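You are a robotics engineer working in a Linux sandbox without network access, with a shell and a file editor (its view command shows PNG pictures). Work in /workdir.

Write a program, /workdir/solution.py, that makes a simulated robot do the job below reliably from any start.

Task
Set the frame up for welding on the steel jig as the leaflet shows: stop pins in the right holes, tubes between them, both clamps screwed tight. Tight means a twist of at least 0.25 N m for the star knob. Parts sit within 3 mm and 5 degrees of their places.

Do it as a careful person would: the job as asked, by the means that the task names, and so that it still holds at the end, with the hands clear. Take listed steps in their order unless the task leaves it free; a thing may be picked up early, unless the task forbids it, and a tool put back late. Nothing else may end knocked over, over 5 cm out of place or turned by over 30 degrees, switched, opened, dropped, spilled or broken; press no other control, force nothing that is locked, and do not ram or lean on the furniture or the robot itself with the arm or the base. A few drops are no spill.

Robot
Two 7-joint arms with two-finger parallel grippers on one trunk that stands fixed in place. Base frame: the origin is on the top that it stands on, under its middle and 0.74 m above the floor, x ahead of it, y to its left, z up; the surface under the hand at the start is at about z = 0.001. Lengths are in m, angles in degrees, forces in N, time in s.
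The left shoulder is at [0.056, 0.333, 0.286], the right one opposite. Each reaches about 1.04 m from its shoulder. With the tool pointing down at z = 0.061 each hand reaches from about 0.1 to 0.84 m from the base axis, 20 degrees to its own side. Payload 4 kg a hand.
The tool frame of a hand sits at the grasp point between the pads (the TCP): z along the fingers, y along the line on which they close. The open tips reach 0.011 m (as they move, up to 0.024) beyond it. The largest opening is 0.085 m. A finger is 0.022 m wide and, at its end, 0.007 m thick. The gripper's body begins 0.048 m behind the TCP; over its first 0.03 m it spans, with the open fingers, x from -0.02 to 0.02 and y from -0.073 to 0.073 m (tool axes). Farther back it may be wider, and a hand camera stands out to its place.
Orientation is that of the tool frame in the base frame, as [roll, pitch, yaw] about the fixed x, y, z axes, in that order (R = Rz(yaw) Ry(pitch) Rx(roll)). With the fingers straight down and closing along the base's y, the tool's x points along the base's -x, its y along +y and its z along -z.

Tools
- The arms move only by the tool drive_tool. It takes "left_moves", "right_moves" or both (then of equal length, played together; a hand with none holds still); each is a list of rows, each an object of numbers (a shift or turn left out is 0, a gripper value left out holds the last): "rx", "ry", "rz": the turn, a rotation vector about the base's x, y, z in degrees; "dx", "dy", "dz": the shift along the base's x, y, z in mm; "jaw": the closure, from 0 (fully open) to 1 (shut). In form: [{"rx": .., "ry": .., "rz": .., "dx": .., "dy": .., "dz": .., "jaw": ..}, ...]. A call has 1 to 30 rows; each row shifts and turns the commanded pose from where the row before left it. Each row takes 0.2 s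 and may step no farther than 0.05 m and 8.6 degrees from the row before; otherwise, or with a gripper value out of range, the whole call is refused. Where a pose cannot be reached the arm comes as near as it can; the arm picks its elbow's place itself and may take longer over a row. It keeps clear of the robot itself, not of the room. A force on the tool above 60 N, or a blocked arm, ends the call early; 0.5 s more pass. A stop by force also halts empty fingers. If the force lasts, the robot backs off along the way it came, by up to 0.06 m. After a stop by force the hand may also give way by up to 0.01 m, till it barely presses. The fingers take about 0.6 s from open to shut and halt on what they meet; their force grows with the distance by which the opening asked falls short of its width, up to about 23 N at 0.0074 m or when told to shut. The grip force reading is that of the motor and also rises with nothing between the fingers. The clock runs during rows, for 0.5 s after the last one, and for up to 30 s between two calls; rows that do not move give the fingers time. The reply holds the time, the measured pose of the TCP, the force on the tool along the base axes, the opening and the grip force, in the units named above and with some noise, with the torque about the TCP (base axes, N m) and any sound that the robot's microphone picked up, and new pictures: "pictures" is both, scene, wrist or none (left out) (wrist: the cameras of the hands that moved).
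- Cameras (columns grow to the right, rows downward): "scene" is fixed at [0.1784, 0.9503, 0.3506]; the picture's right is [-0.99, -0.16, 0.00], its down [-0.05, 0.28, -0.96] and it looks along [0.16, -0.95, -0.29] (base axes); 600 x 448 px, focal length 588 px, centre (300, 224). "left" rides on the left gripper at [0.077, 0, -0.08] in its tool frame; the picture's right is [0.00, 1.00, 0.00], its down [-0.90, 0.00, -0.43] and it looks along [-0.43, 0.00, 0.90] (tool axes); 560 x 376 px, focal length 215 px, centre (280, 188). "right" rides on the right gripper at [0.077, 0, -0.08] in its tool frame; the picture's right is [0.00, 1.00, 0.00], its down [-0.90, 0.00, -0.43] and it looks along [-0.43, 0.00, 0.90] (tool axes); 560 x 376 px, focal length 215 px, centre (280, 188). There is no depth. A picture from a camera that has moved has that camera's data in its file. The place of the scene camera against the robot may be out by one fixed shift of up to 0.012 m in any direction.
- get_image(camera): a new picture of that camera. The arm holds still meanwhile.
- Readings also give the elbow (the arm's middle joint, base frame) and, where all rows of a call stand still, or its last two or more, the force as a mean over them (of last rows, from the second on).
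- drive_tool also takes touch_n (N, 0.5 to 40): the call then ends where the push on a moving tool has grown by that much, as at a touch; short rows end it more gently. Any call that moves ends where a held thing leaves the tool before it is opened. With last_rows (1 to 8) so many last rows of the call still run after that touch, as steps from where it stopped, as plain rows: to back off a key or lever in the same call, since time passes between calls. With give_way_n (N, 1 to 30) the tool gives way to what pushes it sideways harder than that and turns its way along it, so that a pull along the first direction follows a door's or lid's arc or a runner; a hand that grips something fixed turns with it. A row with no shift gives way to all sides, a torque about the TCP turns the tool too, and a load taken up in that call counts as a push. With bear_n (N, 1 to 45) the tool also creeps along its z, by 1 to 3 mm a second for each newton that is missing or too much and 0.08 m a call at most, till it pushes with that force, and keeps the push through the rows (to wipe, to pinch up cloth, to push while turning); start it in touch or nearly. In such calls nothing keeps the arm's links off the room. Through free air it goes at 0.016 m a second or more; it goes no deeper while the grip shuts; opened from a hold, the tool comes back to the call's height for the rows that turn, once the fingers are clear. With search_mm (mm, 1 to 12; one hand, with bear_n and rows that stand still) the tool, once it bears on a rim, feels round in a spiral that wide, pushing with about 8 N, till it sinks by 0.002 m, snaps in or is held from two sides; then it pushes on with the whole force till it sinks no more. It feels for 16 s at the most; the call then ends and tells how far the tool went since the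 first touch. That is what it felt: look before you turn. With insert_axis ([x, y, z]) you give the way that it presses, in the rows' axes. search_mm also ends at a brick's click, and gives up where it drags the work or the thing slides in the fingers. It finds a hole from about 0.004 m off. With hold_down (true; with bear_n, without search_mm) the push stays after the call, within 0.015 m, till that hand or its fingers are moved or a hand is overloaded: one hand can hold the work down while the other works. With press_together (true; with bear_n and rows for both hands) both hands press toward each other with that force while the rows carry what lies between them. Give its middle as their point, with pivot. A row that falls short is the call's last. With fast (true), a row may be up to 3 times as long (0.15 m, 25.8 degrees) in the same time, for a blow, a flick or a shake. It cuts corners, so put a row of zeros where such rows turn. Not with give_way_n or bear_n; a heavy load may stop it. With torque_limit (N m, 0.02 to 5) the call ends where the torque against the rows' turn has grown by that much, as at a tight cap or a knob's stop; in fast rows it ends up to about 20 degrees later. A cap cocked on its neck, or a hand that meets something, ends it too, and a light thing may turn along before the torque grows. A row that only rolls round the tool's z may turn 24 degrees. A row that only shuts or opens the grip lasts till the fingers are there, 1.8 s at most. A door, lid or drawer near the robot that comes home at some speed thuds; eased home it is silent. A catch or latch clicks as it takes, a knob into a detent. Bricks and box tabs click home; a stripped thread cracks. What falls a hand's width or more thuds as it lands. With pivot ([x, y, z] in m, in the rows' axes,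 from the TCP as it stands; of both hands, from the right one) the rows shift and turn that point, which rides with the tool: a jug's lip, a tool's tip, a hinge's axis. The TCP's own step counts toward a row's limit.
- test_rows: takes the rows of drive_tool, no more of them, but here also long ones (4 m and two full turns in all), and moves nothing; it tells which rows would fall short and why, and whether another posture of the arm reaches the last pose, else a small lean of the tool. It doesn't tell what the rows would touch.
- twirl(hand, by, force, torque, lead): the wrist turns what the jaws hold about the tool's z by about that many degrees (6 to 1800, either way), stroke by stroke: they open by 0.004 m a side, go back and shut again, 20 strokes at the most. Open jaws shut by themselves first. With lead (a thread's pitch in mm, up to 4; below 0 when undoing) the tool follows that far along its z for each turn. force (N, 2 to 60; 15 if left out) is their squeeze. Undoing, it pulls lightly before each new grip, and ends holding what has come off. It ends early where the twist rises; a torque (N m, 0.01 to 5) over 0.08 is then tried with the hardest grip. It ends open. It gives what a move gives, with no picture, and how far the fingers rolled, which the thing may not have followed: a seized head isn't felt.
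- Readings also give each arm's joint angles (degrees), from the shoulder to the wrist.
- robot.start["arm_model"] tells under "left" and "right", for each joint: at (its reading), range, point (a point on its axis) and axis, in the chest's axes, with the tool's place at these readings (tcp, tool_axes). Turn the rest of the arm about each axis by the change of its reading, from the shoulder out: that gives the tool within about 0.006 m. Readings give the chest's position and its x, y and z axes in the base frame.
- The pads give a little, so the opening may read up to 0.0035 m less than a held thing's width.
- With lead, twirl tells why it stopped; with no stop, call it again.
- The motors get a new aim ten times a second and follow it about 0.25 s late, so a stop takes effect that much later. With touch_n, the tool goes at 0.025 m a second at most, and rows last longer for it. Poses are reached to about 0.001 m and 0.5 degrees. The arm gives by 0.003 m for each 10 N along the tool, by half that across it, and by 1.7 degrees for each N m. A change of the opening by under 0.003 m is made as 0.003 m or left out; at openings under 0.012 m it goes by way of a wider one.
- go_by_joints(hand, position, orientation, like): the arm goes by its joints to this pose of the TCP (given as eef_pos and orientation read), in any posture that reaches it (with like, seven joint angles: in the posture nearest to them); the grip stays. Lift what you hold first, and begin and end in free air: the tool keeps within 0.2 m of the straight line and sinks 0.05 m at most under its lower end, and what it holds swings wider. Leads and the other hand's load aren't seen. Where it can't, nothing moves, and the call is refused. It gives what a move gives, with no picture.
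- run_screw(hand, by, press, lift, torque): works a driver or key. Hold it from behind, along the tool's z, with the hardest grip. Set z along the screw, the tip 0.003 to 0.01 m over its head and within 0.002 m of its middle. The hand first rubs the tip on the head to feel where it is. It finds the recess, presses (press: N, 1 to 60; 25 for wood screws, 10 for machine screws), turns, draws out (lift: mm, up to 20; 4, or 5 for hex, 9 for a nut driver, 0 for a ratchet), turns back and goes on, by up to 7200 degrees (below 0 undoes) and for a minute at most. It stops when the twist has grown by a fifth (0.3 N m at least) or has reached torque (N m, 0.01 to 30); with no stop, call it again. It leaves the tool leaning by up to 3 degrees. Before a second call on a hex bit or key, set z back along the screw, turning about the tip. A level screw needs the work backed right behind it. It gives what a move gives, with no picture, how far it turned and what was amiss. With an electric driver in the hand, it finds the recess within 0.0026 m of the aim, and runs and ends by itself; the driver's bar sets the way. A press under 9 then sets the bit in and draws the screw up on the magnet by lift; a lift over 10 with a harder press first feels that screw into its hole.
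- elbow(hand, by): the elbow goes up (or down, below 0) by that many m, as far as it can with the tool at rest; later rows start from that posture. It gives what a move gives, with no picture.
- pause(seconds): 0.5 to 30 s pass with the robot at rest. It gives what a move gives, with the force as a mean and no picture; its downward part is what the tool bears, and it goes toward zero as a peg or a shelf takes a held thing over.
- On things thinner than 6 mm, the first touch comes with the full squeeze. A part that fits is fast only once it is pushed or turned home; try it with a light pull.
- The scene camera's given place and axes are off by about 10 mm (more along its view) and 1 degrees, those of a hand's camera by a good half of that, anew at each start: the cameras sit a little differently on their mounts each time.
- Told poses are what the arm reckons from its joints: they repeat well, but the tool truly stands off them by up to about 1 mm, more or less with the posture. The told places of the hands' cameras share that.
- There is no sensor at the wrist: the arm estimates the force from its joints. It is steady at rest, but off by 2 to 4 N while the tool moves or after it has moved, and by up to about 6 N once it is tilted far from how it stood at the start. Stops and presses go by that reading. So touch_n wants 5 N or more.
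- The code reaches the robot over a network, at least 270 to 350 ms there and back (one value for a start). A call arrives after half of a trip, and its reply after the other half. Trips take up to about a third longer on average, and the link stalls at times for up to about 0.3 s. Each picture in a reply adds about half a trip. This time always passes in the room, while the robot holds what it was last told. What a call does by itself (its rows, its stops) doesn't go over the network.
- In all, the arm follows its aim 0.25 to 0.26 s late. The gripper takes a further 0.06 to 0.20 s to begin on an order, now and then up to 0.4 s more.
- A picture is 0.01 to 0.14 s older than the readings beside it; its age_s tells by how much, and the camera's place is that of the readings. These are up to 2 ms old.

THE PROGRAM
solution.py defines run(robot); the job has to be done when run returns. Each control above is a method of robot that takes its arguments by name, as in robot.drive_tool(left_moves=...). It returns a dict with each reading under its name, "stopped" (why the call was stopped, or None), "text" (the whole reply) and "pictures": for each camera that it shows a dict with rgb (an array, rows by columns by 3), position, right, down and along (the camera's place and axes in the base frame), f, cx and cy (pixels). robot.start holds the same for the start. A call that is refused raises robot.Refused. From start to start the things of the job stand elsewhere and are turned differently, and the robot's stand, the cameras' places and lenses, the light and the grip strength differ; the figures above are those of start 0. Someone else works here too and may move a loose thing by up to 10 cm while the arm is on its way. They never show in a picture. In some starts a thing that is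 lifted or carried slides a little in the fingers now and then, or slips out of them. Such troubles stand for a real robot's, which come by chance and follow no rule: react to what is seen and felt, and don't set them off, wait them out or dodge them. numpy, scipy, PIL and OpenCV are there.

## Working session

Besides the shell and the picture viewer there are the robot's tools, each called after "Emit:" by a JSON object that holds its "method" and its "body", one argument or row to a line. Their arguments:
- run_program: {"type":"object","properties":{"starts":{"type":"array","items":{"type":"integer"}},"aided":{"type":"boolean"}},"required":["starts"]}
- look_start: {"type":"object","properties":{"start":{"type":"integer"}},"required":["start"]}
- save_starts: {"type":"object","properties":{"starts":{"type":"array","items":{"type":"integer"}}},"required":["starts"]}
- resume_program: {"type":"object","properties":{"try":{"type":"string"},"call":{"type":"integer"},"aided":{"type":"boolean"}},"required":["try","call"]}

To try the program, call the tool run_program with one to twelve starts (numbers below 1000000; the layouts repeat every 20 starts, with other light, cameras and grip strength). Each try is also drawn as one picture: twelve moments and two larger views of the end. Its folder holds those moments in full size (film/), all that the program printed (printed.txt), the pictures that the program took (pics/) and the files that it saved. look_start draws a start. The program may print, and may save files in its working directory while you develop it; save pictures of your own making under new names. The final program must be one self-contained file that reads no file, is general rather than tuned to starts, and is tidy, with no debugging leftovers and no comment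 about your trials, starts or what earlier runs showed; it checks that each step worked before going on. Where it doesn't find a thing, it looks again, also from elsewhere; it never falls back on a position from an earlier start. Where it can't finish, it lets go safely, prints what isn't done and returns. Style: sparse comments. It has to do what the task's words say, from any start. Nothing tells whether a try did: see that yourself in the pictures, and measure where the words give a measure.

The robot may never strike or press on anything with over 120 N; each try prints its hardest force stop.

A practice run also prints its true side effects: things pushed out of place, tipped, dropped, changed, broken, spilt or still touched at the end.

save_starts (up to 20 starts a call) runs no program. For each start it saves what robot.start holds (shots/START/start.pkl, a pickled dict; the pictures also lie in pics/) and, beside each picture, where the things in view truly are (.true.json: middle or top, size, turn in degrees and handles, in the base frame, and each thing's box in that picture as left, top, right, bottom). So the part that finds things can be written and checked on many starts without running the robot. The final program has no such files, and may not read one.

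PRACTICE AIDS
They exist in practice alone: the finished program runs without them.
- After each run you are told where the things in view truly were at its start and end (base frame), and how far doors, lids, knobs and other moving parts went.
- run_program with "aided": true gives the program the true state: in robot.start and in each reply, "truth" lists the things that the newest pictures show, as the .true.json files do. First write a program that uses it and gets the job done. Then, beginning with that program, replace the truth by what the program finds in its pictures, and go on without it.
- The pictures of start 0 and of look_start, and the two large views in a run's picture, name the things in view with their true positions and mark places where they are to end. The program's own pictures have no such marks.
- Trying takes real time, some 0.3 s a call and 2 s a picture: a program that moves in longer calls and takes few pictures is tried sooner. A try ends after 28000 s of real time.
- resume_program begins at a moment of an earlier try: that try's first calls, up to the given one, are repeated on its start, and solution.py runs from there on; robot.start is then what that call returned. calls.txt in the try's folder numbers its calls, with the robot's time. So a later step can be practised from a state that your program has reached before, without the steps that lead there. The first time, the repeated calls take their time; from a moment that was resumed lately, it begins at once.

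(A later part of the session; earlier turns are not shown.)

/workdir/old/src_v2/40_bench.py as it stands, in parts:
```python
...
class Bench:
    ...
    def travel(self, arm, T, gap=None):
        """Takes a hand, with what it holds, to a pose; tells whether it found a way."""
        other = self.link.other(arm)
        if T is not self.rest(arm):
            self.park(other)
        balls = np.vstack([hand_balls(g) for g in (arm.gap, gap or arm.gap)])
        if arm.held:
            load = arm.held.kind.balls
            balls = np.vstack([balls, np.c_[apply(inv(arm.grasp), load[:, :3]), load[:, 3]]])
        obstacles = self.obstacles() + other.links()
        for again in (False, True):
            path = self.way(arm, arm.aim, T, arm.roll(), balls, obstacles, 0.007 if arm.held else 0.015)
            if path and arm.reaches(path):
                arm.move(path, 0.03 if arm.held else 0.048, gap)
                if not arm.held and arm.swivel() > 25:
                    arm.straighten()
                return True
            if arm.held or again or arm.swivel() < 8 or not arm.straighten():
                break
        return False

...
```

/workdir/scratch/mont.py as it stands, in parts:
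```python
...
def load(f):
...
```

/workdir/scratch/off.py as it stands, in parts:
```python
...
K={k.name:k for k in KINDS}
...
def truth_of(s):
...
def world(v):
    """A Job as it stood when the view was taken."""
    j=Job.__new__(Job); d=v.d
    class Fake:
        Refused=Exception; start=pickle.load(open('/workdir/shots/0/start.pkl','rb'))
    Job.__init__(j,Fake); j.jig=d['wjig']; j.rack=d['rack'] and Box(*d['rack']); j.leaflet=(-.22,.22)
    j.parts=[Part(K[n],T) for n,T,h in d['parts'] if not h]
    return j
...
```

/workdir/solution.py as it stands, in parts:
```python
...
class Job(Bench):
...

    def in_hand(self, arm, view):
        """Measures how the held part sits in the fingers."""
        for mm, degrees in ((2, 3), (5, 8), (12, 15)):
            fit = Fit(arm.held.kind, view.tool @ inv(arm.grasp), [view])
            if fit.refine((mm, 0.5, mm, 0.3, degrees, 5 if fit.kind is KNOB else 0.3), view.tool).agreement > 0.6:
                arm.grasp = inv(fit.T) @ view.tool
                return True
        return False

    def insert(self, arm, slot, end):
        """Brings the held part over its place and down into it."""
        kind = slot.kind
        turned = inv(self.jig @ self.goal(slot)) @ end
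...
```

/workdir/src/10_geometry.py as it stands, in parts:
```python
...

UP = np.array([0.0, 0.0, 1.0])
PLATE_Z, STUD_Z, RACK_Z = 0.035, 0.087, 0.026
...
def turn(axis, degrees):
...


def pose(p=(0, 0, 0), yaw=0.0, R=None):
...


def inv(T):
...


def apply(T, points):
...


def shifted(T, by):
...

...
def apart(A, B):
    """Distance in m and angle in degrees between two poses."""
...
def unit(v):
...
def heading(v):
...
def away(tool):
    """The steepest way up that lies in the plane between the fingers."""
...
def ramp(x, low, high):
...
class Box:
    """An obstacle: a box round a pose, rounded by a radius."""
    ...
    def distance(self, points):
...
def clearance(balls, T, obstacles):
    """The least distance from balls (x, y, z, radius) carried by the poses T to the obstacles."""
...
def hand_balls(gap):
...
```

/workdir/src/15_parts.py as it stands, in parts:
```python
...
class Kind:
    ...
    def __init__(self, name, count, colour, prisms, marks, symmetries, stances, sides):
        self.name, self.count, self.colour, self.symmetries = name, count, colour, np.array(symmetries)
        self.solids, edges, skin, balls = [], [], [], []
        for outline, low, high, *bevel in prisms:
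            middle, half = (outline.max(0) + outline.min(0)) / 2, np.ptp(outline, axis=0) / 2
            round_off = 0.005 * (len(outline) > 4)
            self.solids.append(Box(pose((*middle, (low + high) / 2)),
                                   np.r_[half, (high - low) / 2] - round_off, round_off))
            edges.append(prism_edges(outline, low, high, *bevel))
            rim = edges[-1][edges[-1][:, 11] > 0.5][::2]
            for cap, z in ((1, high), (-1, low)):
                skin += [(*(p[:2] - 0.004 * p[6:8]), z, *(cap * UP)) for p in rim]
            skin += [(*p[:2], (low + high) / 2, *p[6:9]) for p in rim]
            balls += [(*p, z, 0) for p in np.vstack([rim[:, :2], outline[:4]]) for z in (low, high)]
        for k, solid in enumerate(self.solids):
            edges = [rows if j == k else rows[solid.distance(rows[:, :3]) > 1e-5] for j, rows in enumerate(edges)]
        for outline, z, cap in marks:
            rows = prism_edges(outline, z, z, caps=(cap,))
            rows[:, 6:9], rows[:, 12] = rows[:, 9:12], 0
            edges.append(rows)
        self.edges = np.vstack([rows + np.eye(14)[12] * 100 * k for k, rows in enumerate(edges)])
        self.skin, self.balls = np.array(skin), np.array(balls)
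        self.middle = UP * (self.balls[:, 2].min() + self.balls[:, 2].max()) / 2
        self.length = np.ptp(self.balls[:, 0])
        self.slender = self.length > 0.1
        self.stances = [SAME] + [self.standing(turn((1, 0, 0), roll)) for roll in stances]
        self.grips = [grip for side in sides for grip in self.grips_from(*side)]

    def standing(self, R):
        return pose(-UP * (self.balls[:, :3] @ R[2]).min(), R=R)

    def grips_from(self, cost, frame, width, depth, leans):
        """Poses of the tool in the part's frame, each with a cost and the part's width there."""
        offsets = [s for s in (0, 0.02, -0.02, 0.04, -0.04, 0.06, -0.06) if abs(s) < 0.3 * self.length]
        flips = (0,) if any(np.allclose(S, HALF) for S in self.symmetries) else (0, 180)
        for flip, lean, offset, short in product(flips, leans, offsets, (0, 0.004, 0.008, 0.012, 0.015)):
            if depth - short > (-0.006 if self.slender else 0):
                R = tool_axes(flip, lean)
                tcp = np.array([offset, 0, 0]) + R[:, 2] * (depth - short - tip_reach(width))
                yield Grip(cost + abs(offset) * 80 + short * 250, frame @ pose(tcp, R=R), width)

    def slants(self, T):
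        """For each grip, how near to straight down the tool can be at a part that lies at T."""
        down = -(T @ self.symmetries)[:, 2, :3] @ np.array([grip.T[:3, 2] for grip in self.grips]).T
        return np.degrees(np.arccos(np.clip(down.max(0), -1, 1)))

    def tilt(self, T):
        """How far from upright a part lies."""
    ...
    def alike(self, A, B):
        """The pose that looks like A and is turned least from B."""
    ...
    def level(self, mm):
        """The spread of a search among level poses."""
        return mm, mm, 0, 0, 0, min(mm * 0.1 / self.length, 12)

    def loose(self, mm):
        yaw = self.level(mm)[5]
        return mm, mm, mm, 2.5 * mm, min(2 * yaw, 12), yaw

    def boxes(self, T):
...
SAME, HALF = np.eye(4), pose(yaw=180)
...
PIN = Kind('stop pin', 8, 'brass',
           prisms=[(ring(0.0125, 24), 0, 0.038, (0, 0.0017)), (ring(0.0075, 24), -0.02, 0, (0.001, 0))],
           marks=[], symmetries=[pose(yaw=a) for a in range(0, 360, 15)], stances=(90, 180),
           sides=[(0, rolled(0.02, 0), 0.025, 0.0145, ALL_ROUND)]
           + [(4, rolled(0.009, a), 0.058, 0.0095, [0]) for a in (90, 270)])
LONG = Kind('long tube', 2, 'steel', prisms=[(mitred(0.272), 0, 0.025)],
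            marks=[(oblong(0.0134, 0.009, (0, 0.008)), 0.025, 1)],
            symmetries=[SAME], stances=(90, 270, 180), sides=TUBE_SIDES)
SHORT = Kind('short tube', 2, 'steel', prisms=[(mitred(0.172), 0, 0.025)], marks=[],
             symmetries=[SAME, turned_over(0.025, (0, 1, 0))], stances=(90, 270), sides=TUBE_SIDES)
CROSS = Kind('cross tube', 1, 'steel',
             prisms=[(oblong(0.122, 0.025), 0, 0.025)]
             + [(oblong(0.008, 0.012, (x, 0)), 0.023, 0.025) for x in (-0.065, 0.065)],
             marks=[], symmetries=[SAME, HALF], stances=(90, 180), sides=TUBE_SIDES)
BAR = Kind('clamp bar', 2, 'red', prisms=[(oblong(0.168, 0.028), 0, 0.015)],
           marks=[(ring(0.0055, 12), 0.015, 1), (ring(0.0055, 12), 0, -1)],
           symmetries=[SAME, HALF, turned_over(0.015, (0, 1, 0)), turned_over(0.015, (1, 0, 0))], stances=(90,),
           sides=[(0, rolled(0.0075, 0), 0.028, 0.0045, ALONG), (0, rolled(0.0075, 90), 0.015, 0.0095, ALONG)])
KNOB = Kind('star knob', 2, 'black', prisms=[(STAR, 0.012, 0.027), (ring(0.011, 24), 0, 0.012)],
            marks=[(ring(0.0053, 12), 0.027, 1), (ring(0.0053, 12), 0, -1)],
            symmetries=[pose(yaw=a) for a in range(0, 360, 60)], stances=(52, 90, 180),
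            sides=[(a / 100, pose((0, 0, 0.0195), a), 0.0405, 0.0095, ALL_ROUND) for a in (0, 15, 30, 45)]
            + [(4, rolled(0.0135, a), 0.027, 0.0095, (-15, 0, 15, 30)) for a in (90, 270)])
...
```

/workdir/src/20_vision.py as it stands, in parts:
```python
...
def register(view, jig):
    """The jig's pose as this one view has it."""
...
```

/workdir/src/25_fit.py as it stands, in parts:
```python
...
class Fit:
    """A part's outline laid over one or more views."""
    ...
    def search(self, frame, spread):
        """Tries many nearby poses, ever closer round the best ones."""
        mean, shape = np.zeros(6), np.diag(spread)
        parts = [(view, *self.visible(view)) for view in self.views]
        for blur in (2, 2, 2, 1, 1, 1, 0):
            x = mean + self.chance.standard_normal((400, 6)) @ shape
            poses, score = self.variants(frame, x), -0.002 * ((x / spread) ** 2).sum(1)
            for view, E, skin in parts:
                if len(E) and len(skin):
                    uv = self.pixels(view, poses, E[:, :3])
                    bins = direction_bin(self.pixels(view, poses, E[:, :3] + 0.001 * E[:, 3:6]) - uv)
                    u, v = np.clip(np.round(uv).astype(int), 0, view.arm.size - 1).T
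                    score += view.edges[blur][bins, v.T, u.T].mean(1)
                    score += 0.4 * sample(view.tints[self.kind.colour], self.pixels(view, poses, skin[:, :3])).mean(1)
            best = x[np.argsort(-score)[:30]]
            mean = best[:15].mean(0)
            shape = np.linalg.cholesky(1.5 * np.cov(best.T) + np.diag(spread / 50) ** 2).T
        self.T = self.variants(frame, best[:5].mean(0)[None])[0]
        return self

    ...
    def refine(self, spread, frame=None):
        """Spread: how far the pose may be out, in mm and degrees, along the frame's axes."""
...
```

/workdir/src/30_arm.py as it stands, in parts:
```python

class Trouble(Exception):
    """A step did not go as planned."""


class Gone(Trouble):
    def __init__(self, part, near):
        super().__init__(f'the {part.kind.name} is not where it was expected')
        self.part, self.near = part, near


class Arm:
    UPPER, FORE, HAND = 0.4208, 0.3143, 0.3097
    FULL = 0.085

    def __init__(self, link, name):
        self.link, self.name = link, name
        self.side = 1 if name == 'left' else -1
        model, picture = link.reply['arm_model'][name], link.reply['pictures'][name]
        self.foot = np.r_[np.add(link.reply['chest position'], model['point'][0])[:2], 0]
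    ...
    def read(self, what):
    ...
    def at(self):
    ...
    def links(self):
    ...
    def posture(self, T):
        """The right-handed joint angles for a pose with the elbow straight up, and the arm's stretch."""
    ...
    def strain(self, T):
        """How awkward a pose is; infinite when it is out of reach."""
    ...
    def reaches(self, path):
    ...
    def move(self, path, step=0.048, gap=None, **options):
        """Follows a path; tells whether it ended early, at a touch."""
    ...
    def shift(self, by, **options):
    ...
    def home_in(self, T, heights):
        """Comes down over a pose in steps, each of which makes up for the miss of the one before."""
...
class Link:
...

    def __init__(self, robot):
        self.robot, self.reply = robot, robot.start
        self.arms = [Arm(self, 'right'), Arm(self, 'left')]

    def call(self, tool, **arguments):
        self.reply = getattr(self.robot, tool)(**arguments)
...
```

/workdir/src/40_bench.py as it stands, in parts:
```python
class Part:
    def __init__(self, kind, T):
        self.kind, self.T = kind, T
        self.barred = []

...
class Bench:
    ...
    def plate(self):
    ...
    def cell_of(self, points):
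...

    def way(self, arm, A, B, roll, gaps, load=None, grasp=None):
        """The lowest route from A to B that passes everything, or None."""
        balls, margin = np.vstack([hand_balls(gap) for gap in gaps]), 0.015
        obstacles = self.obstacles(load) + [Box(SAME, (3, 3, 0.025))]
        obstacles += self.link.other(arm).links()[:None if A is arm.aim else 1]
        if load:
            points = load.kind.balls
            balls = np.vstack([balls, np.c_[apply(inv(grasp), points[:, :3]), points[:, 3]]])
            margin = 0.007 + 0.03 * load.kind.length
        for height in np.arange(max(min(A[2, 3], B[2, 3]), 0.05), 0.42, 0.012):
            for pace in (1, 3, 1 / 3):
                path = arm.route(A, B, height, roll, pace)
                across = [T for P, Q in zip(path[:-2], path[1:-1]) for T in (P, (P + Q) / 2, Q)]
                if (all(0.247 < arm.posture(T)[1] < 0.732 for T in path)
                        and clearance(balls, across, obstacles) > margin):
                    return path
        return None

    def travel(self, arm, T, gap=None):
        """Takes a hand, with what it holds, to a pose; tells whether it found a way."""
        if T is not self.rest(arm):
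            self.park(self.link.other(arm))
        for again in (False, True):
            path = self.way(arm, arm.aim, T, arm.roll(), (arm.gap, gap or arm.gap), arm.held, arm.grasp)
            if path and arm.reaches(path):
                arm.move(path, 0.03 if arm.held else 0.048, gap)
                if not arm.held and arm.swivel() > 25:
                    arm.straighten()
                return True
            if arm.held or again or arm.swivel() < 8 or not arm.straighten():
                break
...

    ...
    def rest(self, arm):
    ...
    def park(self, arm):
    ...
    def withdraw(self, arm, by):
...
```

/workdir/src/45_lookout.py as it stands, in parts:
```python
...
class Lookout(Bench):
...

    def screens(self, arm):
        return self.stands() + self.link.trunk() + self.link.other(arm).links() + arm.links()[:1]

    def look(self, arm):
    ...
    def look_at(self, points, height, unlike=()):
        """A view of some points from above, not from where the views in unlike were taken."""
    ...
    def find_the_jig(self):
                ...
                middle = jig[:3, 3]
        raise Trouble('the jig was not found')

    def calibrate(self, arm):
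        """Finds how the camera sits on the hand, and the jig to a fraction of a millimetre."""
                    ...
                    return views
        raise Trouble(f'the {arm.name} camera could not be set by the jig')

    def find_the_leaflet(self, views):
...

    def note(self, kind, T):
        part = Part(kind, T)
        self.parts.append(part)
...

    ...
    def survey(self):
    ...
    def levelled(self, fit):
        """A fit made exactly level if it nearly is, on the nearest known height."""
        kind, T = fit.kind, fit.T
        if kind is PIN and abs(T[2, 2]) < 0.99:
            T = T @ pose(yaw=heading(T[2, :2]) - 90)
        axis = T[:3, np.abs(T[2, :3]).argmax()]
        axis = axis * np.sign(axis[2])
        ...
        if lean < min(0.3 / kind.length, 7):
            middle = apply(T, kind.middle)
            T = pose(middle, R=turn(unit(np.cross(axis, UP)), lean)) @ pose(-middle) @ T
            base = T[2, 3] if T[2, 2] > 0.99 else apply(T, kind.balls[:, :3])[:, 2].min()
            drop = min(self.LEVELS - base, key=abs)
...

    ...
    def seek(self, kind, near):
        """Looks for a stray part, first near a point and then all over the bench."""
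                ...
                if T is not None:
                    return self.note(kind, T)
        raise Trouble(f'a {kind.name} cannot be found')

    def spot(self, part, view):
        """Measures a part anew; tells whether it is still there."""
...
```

```bash
cd /workdir && python3 - <<'E'
p='src/15_parts.py'; s=open(p).read()
s=s.replace('''        self.grips = [grip for side in sides for grip in self.grips_from(*side)]
''','''        self.grips = [grip for side in sides for grip in self.grips_from(*side)]
        self.grip_axes = np.array([grip.T[:3, 2] for grip in self.grips])
''')
s=s.replace("@ np.array([grip.T[:3, 2] for grip in self.grips]).T","@ self.grip_axes.T")
s=s.replace('''    def grips_from(''','''    def releases(self):
        """The ways to let the part go on the bench top, each with the stance that it falls into."""
        tips = (0, 38, -38) if self.slender else (0,)
        return [(self.standing(turn((1, 0, 0), tip) @ stance[:3, :3]), stance)
                for stance in self.stances[self is PIN:] for tip in tips]

    def grips_from(''')
s=s.replace("""return mm, mm, 0, 0, 0, min(mm * 0.1 / self.length, 12)""","""return mm, mm, 0, 0, 0, mm * 0.1 / self.length if self.slender else 12""")
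s=s.replace("""        return mm, mm, mm, 2.5 * mm, min(2 * yaw, 12), yaw""","""        return mm, mm, mm, 2.5 * mm, 2 * yaw if self.slender else 10, yaw""")
open(p,'w').write(s)
p='src/30_arm.py'; s=open(p).read()
a=s.index('class Trouble'); b=s.index('class Arm:')
s=s[:a]+'''class Trouble(Exception):
    """A step did not go as planned and may be tried again."""


class Stuck(Exception):
    """The job cannot go on."""


'''+s[b:]
open(p,'w').write(s)
p='src/40_bench.py'; s=open(p).read()
s=s.replace('''    def __init__(self, kind, T):
        self.kind, self.T = kind, T
''','''    def __init__(self, kind, T, strayed):
        self.kind, self.T, self.strayed = kind, T, strayed
''')
s=s.replace("def way(self, arm, A, B, roll, gaps, load=None, grasp=None):","def way(self, arm, A, B, roll, gaps, load, grasp, links=()):")
s=s.replace('''        obstacles = self.obstacles(load) + [Box(SAME, (3, 3, 0.025))]
        obstacles += self.link.other(arm).links()[:None if A is arm.aim else 1]
''','''        obstacles = [*self.obstacles(load), Box(SAME, (3, 3, 0.025)), *links]
''')
s=s.replace('''        if T is not self.rest(arm):
            self.park(self.link.other(arm))
''','''        other = self.link.other(arm)
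        if T is not self.rest(arm):
            self.park(other)
''').replace("(arm.gap, gap or arm.gap), arm.held, arm.grasp)","(arm.gap, gap or arm.gap), arm.held, arm.grasp, other.links())")
open(p,'w').write(s)
p='src/45_lookout.py'; s=open(p).read()
s=s.replace("raise Trouble('the jig was not found')","raise Stuck('the jig was not found')").replace("raise Trouble(f'the {arm.name} camera could","raise Stuck(f'the {arm.name} camera could")
s=s.replace('''    def note(self, kind, T):
        part = Part(kind, T)''','''    def note(self, kind, T, strayed=False):
        part = Part(kind, T, strayed)''')
s=s.replace('''        kind, T = fit.kind, fit.T
        if kind is PIN and abs(T[2, 2]) < 0.99:
            T = T @ pose(yaw=heading(T[2, :2]) - 90)
        axis = T[:3, np.abs(T[2, :3]).argmax()]''','''        kind = fit.kind
        if kind is PIN and abs(fit.T[2, 2]) < 0.99:
            fit.T = fit.T @ pose(yaw=heading(fit.T[2, :2]) - 90)
        axis = fit.T[:3, np.abs(fit.T[2, :3]).argmax()]''').replace('''            middle = apply(T, kind.middle)
            T = pose(middle, R=turn(unit(np.cross(axis, UP)), lean)) @ pose(-middle) @ T
''','''            middle = apply(fit.T, kind.middle)
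            T = pose(middle, R=turn(unit(np.cross(axis, UP)), lean)) @ pose(-middle) @ fit.T
''')
s=s.replace('''                    return self.note(kind, T)
        raise Trouble(f'a {kind.name} cannot be found')
''','''                    return self.note(kind, T, strayed=True)
        return None

    def find_again(self, part):
        self.parts.remove(part)
        self.last_seen[part.kind] = part.middle
        self.seek(part.kind, part.middle)
''')
s=s.replace('''    def screens(self, arm):''','''    def __init__(self, robot):
        super().__init__(robot)
        self.last_seen = {}

    def screens(self, arm):''')
s+='''
    def in_hand(self, arm, view):
        """Measures how the held part sits in the fingers."""
        kind = arm.held.kind
        for mm, degrees in ((2, 3), (5, 8), (12, 15)):
            fit = Fit(kind, view.tool @ inv(arm.grasp), [view])
            skew = 0.3 if kind.slender else 3
            if fit.refine((mm, 0.5, mm, 0.3, degrees, skew), view.tool).agreement > 0.6:
                arm.grasp = inv(kind.alike(fit.T, view.tool @ inv(arm.grasp))) @ view.tool
                return True
        return False
'''
open(p,'w').write(s)
E
cat > src/48_handler.py <<'E'


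Stop = namedtuple('Stop', 'cost T gap roll')
Plan = namedtuple('Plan', 'cost arm grip pick drop')


class Handler(Lookout):
    """Takes parts up and lays them down."""
    STEEPEST, SLANT_COST = 66, 1 / 12

    def stops(self, arm, kind, T, grip, spares, obstacles):
        """The ways in which a hand can stand with a grip at a part that lies at T."""
        found = []
        for same in T @ kind.symmetries:
            tool = same @ grip.T
            slant = np.degrees(np.arccos(np.clip(-tool[2, 2], -1, 1)))
            if slant > self.STEEPEST or max(arm.strain(tool), arm.strain(shifted(tool, UP * 0.07))) == np.inf:
                continue
            way = [shifted(tool, away(tool) * h) for h in (0, 0.012, 0.03, 0.06)]
            for k, gap in enumerate(np.add(grip.width, spares)):
                balls = hand_balls(gap)
                body = balls[balls[:, 3] > 0.005]
                room = clearance(balls, way, obstacles)
                if room > 0.001 and clearance(body, tool, kind.boxes(same)) > -0.001:
                    crowd = ramp(clearance(body, way, obstacles), 0.02, 0) + ramp(room, 0.0025, 0)
                    cost = arm.strain(tool) + crowd + k / 2 + slant * self.SLANT_COST
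                    found.append(Stop(cost, tool, gap, arm.posture(tool)[0][6]))
                    break
        return found

    def picks(self, part, T):
        """A function that gives the stops at which an arm can take a part at T by one of its grips."""
        obstacles = self.obstacles(part)

        @lru_cache(None)
        def of(arm, k):
            found = []
            for stop in self.stops(arm, part.kind, T, part.kind.grips[k], (0.012, 0.007), obstacles):
                if not any(barred is arm and apart(stop.T, other)[1] < 10 for barred, other in part.barred):
                    off, askew = apart(shifted(stop.T, UP * 0.1), arm.aim)
                    tips = apply(stop.T, np.outer((1, -1), (0, stop.gap / 2 + 0.008, 0)) + (0, 0, 0.02))
                    unknown = (tips[:, 2] < 0.02) & ~self.bare[self.cell_of(tips)]
                    found.append(stop._replace(cost=stop.cost + off + askew / 300 + unknown.mean()))
            return found
        return of

    def plans(self, part, T, goal, picks):
        """The ways to take a part from T to a goal, the handiest first."""
        kind, obstacles, found = part.kind, self.obstacles(part), []
        slants = np.array([kind.slants(T), kind.slants(goal)])
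        bounds = [grip.cost for grip in kind.grips] + slants.sum(0) * self.SLANT_COST
        for k in np.argsort(bounds):
            if slants[:, k].max() > self.STEEPEST:
                continue
            found.sort(key=lambda plan: -plan.cost)
            while found and found[-1].cost < bounds[k] + 0.3:
                yield found.pop()
            grip = kind.grips[k]
            for arm in self.arms:
                drops = picks(arm, k) and self.stops(arm, kind, goal, grip, (0.006,), obstacles)
                pairs = [Plan(grip.cost + pick.cost + drop.cost + abs(drop.roll - pick.roll) / 150, arm, grip, pick, drop)
                         for pick, drop in product(picks(arm, k), drops)]
                found += sorted(pairs, key=lambda plan: plan.cost)[:4]
        yield from sorted(found, key=lambda plan: plan.cost)

    def plan(self, part, T, goal, picks=None):
        """The handiest way to take a part from T to a goal for which there is a route, or None."""
        failed = []
        for plan in self.plans(part, T, goal, picks or self.picks(part, T)):
            if any(arm is plan.arm and max(apart(a, plan.pick.T)[1], apart(b, plan.drop.T)[1]) < 20 for arm, a, b in failed):
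                continue
            over = shifted(plan.drop.T, UP * 0.04)
            if self.way(plan.arm, plan.pick.T, over, plan.pick.roll, [plan.grip.width], part, plan.grip.T):
                return plan
            failed.append((plan.arm, plan.pick.T, plan.drop.T))
            if len(failed) > 10:
                break
        return None

    def free_spots(self, part):
        """Poses on the bench top with room for a part, the handiest first."""
        floor = self.floor(0.012)
        room = ndimage.distance_transform_edt(ndimage.binary_closing(self.bare, iterations=2)) * self.CELL
        room = np.min([room] + [box.distance(floor) for box in self.obstacles(part)[1:]], axis=0)
        line = np.outer(np.linspace(-0.5, 0.5, 9), (part.kind.length, 0, 0))
        spots = []
        for p, yaw in product(floor[::8, ::8][room[::8, ::8] > 0.035] * (1, 1, 0), range(0, 360, 30)):
            T = pose(p, yaw)
            clear = room[self.cell_of(apply(T, line))].min()
            if clear > 0.03:
                reach = min(abs(np.linalg.norm(p - arm.foot) - 0.43) for arm in self.arms)
                spots.append((3 * np.linalg.norm(p - part.middle) + 8 * reach - 40 * min(clear, 0.07) + CHANCE.random(), T))
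        return [T for _, T in sorted(spots, key=lambda spot: spot[0])[:50]]

    def detour(self, part, goal=None):
        """A plan that lays a part down where it can go on to a goal, or else as upright as can be."""
        picks, spots, fallback = self.picks(part, part.T), self.free_spots(part), None
        for release, stance in part.kind.releases():
            plans = ((self.plan(part, part.T, spot @ release, picks), spot @ stance) for spot in spots)
            for plan, after in islice((each for each in plans if each[0]), 4):
                if goal is None or self.plan(part, after, goal):
                    return plan
                fallback = fallback or plan
        return fallback

    def pick(self, part, plan):
        """Takes a part up by a plan; gives False if that has to be planned anew."""
        arm, pick, before = plan.arm, plan.pick.T, part.T
        hover = 0.14 if part.kind is LONG else 0.085
        hovers = [shifted(pick, way * h) for h in (hover, hover - 0.03) for way in (away(pick), UP)]
        if not any(arm.strain(T) < np.inf and self.travel(arm, T, plan.pick.gap) for T in hovers):
            part.barred.append((arm, pick))
            return False
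        if not self.spot(part, self.look(arm)):
            self.find_again(part)
            raise Trouble(f'the {part.kind.name} is not where it was')
        off, askew = apart(part.T, before)
        if off > 0.006 or askew > 8:
            return False
        pick = part.T @ inv(before) @ pick
        part.barred.append((arm, pick))
        start = shifted(pick, away(pick) * 0.036)
        if not arm.reaches([start, pick]):
            return False
        arm.move(start)
        if arm.shift(pick[:3, 3] - arm.at[:3, 3], step=0.005, touch_n=9):
            arm.shift(away(pick) * 0.0015)
        if apart(arm.at, pick)[0] < 0.005:
            arm.grip(0)
            if abs(arm.gap - plan.grip.width) > 0.004:
                arm.grip(0)
            if abs(arm.gap - plan.grip.width) < 0.004:
                arm.held, arm.width, part.T = part, arm.gap, pick @ inv(plan.grip.T)
                arm.grasp = plan.grip.T @ pose(apply(inv(pick), arm.at[:3, 3]) * (1, 0, 1))
                return True
            arm.grip(plan.pick.gap)
        arm.move(shifted(pick, away(pick) * 0.06))
        return False

    def take(self, part, planner):
        """Takes a part up by the first plan that works; gives that plan, or None if there is none."""
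        for _ in range(8):
            plan = planner()
            if plan is None or self.pick(part, plan):
                part.barred = []
                return plan
        self.find_again(part)
        raise Trouble(f'the {part.kind.name} could not be taken')

    def release(self, arm):
        part, arm.held = arm.held, None
        part.T, part.strayed = arm.at @ inv(arm.grasp), True
        arm.grip(min(arm.gap + 0.007, Arm.FULL))
        self.withdraw(arm, 0.13 if part.kind is LONG else 0.09)
        return part

    def set_down(self, arm, T):
        """Lays the held part down at T, or failing that where it is, and finds out how it lies."""
        depth = arm.at[2, 3]
        if self.travel(arm, shifted(T @ arm.grasp, UP * 0.06)):
            self.in_hand(arm, self.look(arm))
            arm.move(shifted(T @ arm.grasp, UP * 0.03))
            depth = 0.036
        arm.shift(-UP * depth, step=0.005, touch_n=6)
        self.find_again(self.release(arm))

    def lay_aside(self, part, goal=None):
        plan = self.take(part, lambda: self.detour(part, goal))
        if plan:
            self.set_down(plan.arm, plan.drop.T @ inv(plan.grip.T))
        return plan is not None

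    def free_hands(self):
        """After a mishap: puts back what is held, and looks for what has slipped out."""
        for arm in self.arms:
            if arm.held and not arm.lost_hold:
                try:
                    self.set_down(arm, arm.held.T)
                except Trouble:
                    if arm.held and not arm.lost_hold:
                        arm.shift(-UP * arm.at[2, 3], step=0.005, touch_n=6)
                        self.find_again(self.release(arm))
            if arm.held:
                part, arm.held = arm.held, None
                part.T = arm.at @ inv(arm.grasp)
                self.withdraw(arm, 0.08)
                self.find_again(part)
E
cat > src/50_job.py <<'E'


class Slot:
    """A place on the jig; entry is the height from which a part goes straight down into it."""

    def __init__(self, kind, p, yaw, entry):
        self.kind, self.nominal, self.entry = kind, pose(p, yaw), entry
        self.part = self.found = None
        self.tries = 0
        self.tight = False

    def __str__(self):
        return '{} at x = {:.0f} mm, y = {:.0f} mm on the jig'.format(self.kind.name, *self.nominal[:2, 3] * 1000)

    @property
    def done(self):
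        return self.part is not None and (self.tight or self.kind is not KNOB)

    def holds(self, found):
        """Whether a part found at this pose on the jig sits well."""
        if found is None or self.kind.tilt(found) > 3:
            return False
        off, askew = apart(self.kind.alike(found, self.nominal), self.nominal)
        return off < 0.0025 and (askew < 3 or not self.kind.slender)


class Job(Handler):
    NUDGES = np.array([(0, 0), (0, 0), (0, 1), (0, -1), (1, 0), (-1, 0), (1.2, 1.2), (-1.2, -1.2)]) * 0.001
    THREAD = 0.0097

    def __init__(self, robot):
        super().__init__(robot)
        pins = [(x * u, y * v, 0) for y, x, (u, v) in product((-1, 1), (1, -1), ((0.05, 0.15), (0.1, 0.1)))]
        self.slots = ([Slot(PIN, p, 0, 0.02) for p in sorted(pins, key=lambda p: p[1])]
                      + [Slot(LONG, (0.0735 * s, 0, 0), 90 * s, 0.038) for s in (1, -1)]
                      + [Slot(SHORT, (0, 0.1235 * s, 0), 90 + 90 * s, 0.038) for s in (1, -1)]
                      + [Slot(CROSS, (0, 0, 0), 0, 0.025)]
                      + [Slot(BAR, (0, 0.05 * s, 0.025), 0, 0.027) for s in (1, -1)]
                      + [Slot(KNOB, (0, 0.05 * s, 0.04 + self.THREAD), 0, 0.004) for s in (1, -1)])

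    def placed(self, kind):
        return [slot for slot in self.slots if slot.kind is kind and slot.part]

    def loose(self):
        return [part for part in self.parts if all(slot.part is not part for slot in self.slots)]

    def goal(self, slot):
        """Where on the jig to set a part down, given where its neighbours have come to lie."""
        goal, longs = slot.nominal, [other.found[:2, 3] - other.nominal[:2, 3] for other in self.placed(LONG)]
        if slot.kind is LONG:
            return goal @ pose((0, -0.001, 0))
        if slot.kind is SHORT and len(longs) == 2:
            s = np.sign(goal[1, 3])
            far, near = s * longs[0][1] - longs[0][0], s * longs[1][1] + longs[1][0]
            return shifted(goal, np.clip(((near - far) / 2, s * (near + far + 0.003) / 4, 0), -0.0015, 0.0015))
        if slot.kind is CROSS and len(longs) == 2:
            return pose((*np.mean(longs, 0), 0), heading((0.13, longs[0][1] - longs[1][1])))
        return goal

    def insert(self, arm, slot, end):
        """Brings the held part over its place and down into it."""
        kind = slot.kind
        turned = inv(self.jig @ self.goal(slot)) @ end
        inward = self.jig[:3, :3] @ slot.nominal[:3, 1] * 0.004 * (kind is LONG and not self.placed(SHORT))
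        seat = arm.jig @ self.goal(slot) @ turned @ arm.grasp
        if not self.travel(arm, shifted(seat, inward + UP * (slot.entry + 0.016))):
            raise Trouble(f'no way to the place of the {slot}')
        for nudge in self.NUDGES:
            view = self.look(arm)
            self.in_hand(arm, view)
            seat = register(view, arm.jig) @ shifted(self.goal(slot), (*nudge, 0)) @ turned @ arm.grasp
            if inward.any():
                arm.move(shifted(seat, inward + UP * (slot.entry + 0.008)))
                if not arm.shift(-UP * (slot.entry - 0.003), step=0.005, touch_n=7):
                    arm.home_in(seat, (0.009, 0.007, 0.005, 0.003))
            else:
                arm.home_in(seat, slot.entry + np.array([0.011, 0.008, 0.005, 0.0025]))
            arm.shift(UP * (seat[2, 3] - 0.004 - arm.at[2, 3]), step=0.003, touch_n=6)
            if arm.at[2, 3] - seat[2, 3] < (0.0016 if kind in (CROSS, KNOB) else 0.004):
                return
            arm.move(shifted(seat, inward + UP * (slot.entry + 0.016)), step=0.02)
        raise Trouble(f'the {slot} does not go in')

    def start_thread(self, arm):
        """Gives the knob its first turn, so that it stays on the stud when it is let go."""
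        knob, obstacles = pose((arm.at @ inv(arm.grasp))[:3, 3]), self.obstacles()
        pressed = inv(knob) @ shifted(arm.aim, -UP * 0.001)
        path = list(takewhile(lambda T: arm.strain(T) < np.inf and clearance(hand_balls(arm.gap), T, obstacles) > 0.001,
                              [knob @ pose(yaw=-a) @ pressed for a in range(0, 65, 8)]))
        if path and arm.reaches(path):
            arm.move(path)

    def measure(self, part, goal, view):
        """Where on the jig a part lies that should be near a goal there, or None."""
        kind, jig = part.kind, register(view, view.arm.jig)
        fits = []
        for mm in (1.5, 6):
            fits.append(self.fit(kind, jig @ goal, [view], kind.level(mm), part))
            if fits[-1].good:
                return inv(jig) @ fits[-1].T
        faint = fits[0]
        return inv(jig) @ faint.T if faint.match > 0.65 and faint.tint > 0.45 and faint.shown > 0.5 else None

    def book(self, slot, part, found):
        slot.part, slot.found, part.T = part, found, self.jig @ found

    def exposed(self):
        """The tubes and bars in place that nothing holds yet."""
        held_by = {LONG: self.placed(CROSS) + self.placed(BAR), SHORT: self.placed(BAR), CROSS: self.placed(BAR)}
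        knobs = [slot.nominal[1, 3] for slot in self.placed(KNOB)]
        return ([slot for kind in held_by for slot in self.placed(kind) if not held_by[kind]]
                + [slot for slot in self.placed(BAR) if slot.nominal[1, 3] not in knobs])

    def inspect(self, slots, view=None):
        """Measures parts at their places; one that two views show out of place counts as loose again."""
        views, astray = [], {}
        for _ in range(2):
            if view is None and slots:
                points = np.vstack([apply(slot.part.T, slot.kind.balls[::4, :3]) for slot in slots])
                view = self.look_at(points, 0.14 + 0.35 * np.ptp(points, axis=0).max(), views)
            if view is None:
                break
            astray = {}
            for slot in slots:
                found = self.measure(slot.part, slot.found, view)
                if slot.holds(found):
                    self.book(slot, slot.part, found)
                else:
                    astray[slot] = found
            slots, views, view = list(astray), [view], None
        for slot, found in astray.items():
            part, slot.part = slot.part, None
            if found is None:
                self.find_again(part)
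            else:
                part.T = self.jig @ found

    def tighten(self, slot):
        """Screws a knob down until the twist has risen, tries it once more and looks that it is down."""
        part, grip = slot.part, min(KNOB.grips, key=lambda grip: grip.cost + grip.T[2, 2])
        stops = [(stop, arm) for arm in self.arms
                 for stop in self.stops(arm, KNOB, self.jig @ slot.nominal, grip, (0.012,), self.obstacles(part))]
        for stop, arm in sorted(stops, key=lambda each: each[0].cost + apart(each[0].T, each[1].aim)[1] / 90):
            if self.travel(arm, shifted(stop.T, UP * 0.06), stop.gap):
                break
        else:
            raise Trouble(f'no way to the {slot}')
        arm.home_in(arm.jig @ inv(self.jig) @ stop.T, (0.025, 0.012, 0.005))
        arm.shift(UP * (stop.T[2, 3] - arm.at[2, 3]), step=0.004, touch_n=9)
        stalls = 0
        for _ in range(6):
            reply = self.link.call('twirl', hand=arm.name, by=1080, force=15, torque=0.5, lead=1.5)
            arm.aim = arm.at
            stalls = stalls + 1 if 'rose to the torque' in (reply['stopped'] or '') else 0
            firm = stalls > 1 and reply['fingers rolled'] < 15
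            if firm or arm.at[2, 3] < stop.T[2, 3] - 1.4 * self.THREAD:
                break
        self.withdraw(arm, 0.08)
        view, down = self.look(arm), shifted(slot.nominal, -UP * self.THREAD)
        found = self.measure(part, down, view)
        if found is not None and apart(found, down)[0] < 0.0025:
            self.book(slot, part, found)
            slot.tight = firm
        else:
            self.inspect([slot], view)

    def place(self, slot, part):
        """Takes a part straight to its place; tells whether there is a way to."""
        plan = self.take(part, lambda: self.plan(part, part.T, self.jig @ self.goal(slot)))
        if plan:
            self.insert(plan.arm, slot, plan.drop.T @ inv(plan.grip.T))
            if slot.kind is KNOB:
                self.start_thread(plan.arm)
            self.release(plan.arm)
            self.book(slot, part, part.kind.alike(self.goal(slot), inv(self.jig) @ part.T))
            self.inspect([slot] + [other for other in self.exposed() if other is not slot], self.look(plan.arm))
        return plan is not None

    def fill(self, slot):
        """Does the next thing that is needed to get a part into a place."""
        goal = self.jig @ self.goal(slot)
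        for part in self.loose():
            over_jig = self.plate().distance(apply(part.T, part.kind.balls[:, :3]) * (1, 1, 0)).min() < 0.001
            if part.kind is slot.kind and slot.holds(inv(self.jig) @ part.T):
                return self.book(slot, part, inv(self.jig) @ part.T)
            if part.kind is not slot.kind and over_jig and self.lay_aside(part):
                return
        parts = sorted((part for part in self.loose() if part.kind is slot.kind),
                       key=lambda part: np.linalg.norm(part.middle - goal[:3, 3]) - part.strayed)
        if not parts:
            if not self.seek(slot.kind, self.last_seen.get(slot.kind, goal[:3, 3])):
                raise Stuck(f'no {slot.kind.name} can be found')
            return
        for part in parts:
            if self.place(slot, part) or self.lay_aside(part, goal):
                return
        for other in self.loose():
            near = clearance(slot.kind.balls, parts[0].T, other.kind.boxes(other.T)) < 0.03
            if other not in parts and near and self.lay_aside(other):
                return
        self.find_again(parts[0])

    def work(self):
        first = self.find_the_jig()
        self.find_the_leaflet(self.calibrate(first) + self.calibrate(self.link.other(first)))
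        self.survey()
        self.assemble()

    def assemble(self):
        mishap = False
        while slot := next((slot for slot in self.slots if not slot.done), None):
            slot.tries += 1
            if slot.tries > 12:
                raise Stuck(f'too many tries at the {slot}')
            try:
                if mishap:
                    self.free_hands()
                    self.inspect(self.exposed())
                elif slot.part:
                    self.tighten(slot)
                else:
                    self.fill(slot)
                slot.tries, mishap = slot.tries - mishap, False
            except (Trouble, self.link.robot.Refused):
                mishap = True

    def stand_clear(self):
        """Lets go of anything still held and takes both hands away from the work."""
        for arm in sorted(self.arms, key=lambda arm: arm.held is None):
            try:
                if arm.held and not arm.lost_hold:
                    arm.shift(-UP * arm.at[2, 3], step=0.005, touch_n=6)
                if arm.held:
                    self.release(arm)
                self.park(arm)
            except (Trouble, self.link.robot.Refused) as trouble:
                print(f'The {arm.name} hand is not clear:', trouble)
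E
cat > src/90_run.py <<'E'


def run(robot):
    job = Job(robot)
    try:
        job.work()
    except (Stuck, Trouble, robot.Refused) as reason:
        print('Stopped:', reason)
    finally:
        job.stand_clear()
    for slot in job.slots:
        if not slot.done:
            print('Not done:', slot)
E
sed -i 's/    chance = np.random.default_rng(0)\n//; /^    chance = np.random.default_rng(0)$/d; s/self.chance.standard_normal/CHANCE.standard_normal/' src/25_fit.py
sed -i 's/^UP = np.array(\[0.0, 0.0, 1.0\])$/UP = np.array([0.0, 0.0, 1.0])\nCHANCE = np.random.default_rng(0)/' src/10_geometry.py
sed -i 's/j.parts=\[Part(K\[n\],T) for/j.parts=[Part(K[n],T,False) for/' scratch/off.py
cat > scratch/plan_off.py <<'E'
import pickle,sys,time
sys.path.insert(0,'/workdir/scratch')
from off import *
class Fake:
    Refused=Exception
    def __init__(s,d): s.start=d
def layout(s):
    j=Job(Fake(pickle.load(open(f'/workdir/shots/{s}/start.pkl','rb')))); th=truth_of(s)
    pins=np.array([t['centre'] for t in th if t['name']=='stop pin' and t['size'][2]>.05]); c=(pins.max(0)+pins.min(0))/2-(0,.33,0)
    j.jig=pose((c[0],c[1],PLATE_Z)); j.leaflet=(-.14,.3) if s in(0,6) else (-.21,.23); j.bare[:]=(j.cells[...,1]>-.51)&(j.cells[...,1]<.5)&(j.cells[...,0]<.35)&(j.floor()[...,0]>-.1)
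    j.rack=Box(pose((c[0],c[1]+.33,.013)),(.122,.058,.013))
    for t in th:
        if t['name'] in K:
            k=K[t['name']]; j.parts.append(Part(k,pose((*t['centre'][:2],RACK_Z if k is PIN else 0),t['yaw']+90*(k is CROSS)),False))
    for a in j.arms: a.aim=j.rest(a)
    return j
def sl(T): return round(np.degrees(np.arccos(np.clip(-T[2,2],-1,1))))
def say(pl): return pl.arm.name[0]+(f'{sl(pl.pick.T)}/{sl(pl.drop.T)}' if sl(pl.pick.T)+sl(pl.drop.T) else '')+(f'c{pl.grip.cost:.0f}' if pl.grip.cost>.5 else '')
if __name__=='__main__':
  for s in map(int,sys.argv[1:]) if sys.argv[1:] else range(20):
    j=layout(s); out=[];t0=time.time()
    for slot in j.slots:
        goal=j.jig@slot.nominal
        loose=[p for p in j.parts if p.kind is slot.kind and not p.strayed]
        if not loose: out.append('-'); continue
        p=min(loose,key=lambda p:np.linalg.norm(p.middle-goal[:3,3]))
        pl=j.plan(p,p.T,goal)
        if pl is None:
            d=j.detour(p,goal); out.append(f'NONE:{p.kind.name}{p.T[:2,3]}->'+(say(d)+str(d.drop.T[:2,3]) if d else 'STUCK'))
        else:
            out.append(say(pl)); arm=pl.arm
            arm.aim=shifted(pl.drop.T,UP*.09); o=j.link.other(arm); o.aim=j.rest(o)
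        p.T=goal; p.strayed=True
    print(s,' '.join(out),round(time.time()-t0),flush=True)
E
(python3 scratch/plan_off.py 0 1 2 3 4 5 6 7 8 9 > scratch/a.txt 2>&1 &  python3 scratch/plan_off.py 10 11 12 13 14 15 16 17 18 19 > scratch/b.txt 2>&1; wait); cat scratch/a.txt scratch/b.txt
```

```text
0 l l l r l l15/15 l l r r r r r l l30/30c1 l - 14
1 l l l l l l l l l l r r r l l l - 8
2 r r l l l l l l r r r r r r15/15c2 r l - 11
3 l l l r l l15/15 l l l l r r r lc2 l l - 9
4 l l l r l l15/15 l l r r r r r l lc2 - - 8
5 l l l l l l l l l l l r r l r r - 8
6 l r l r l r l l15/15 r r r l rc2 l l30/30c1 l - 18
7 r r l l l l l l l r r r r r r30/30c1 r - 10
8 l l l r l l15/15 l l l r r r r l r15/15 l - 9
9 r r r r15/15 r r r r r r r r r r30/30c1 r r - 11
10 r l r l l r r r r15/15 r r r r rc2 r15/15c2 l - 10
11 l l l l15/15 l l l l l l r r r r l l15/15 - 9
12 r l r l l r r r r NONE:long tube[ 0.227 -0.445]->r15/15[ 0.447 -0.445] r rc2 r r rc2 l - 16
13 l l l r l l15/15 l l r r r r r l r15/15 r - 9
14 l l l l l l l l r l l r r l l l - 9
15 r r l l l l l l l lc2 r r r r r15/15c2 l - 10
16 r l r l l r r r r r r r r r15/15 r30/30c1 l - 9
17 l l l l l r l l l l r r r l r l15/15 - 10
18 l l l l l l l l r l r r r r l r - 8
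19 l l l r l l15/15 l l r r r r r l lc2 - - 8
```

```bash
cd /workdir && ls && wc -l src/* && cat build.sh
```

```text
build.sh
old
pics
runs
scratch
shots
solution.py
src
start0
  159 src/10_geometry.py
  147 src/15_parts.py
  186 src/20_vision.py
  149 src/25_fit.py
  205 src/30_arm.py
  106 src/40_bench.py
  255 src/45_lookout.py
  187 src/48_handler.py
  237 src/50_job.py
   13 src/90_run.py
   67 src/dev_log.py
 1711 total
#!/bin/sh
cd /workdir; cat src/[0-9]*.py > solution.py
[ -n "$1" ] && cat src/dev_$1.py >> solution.py
python3 -c "import ast;ast.parse(open('solution.py').read())" && wc -l solution.py
```

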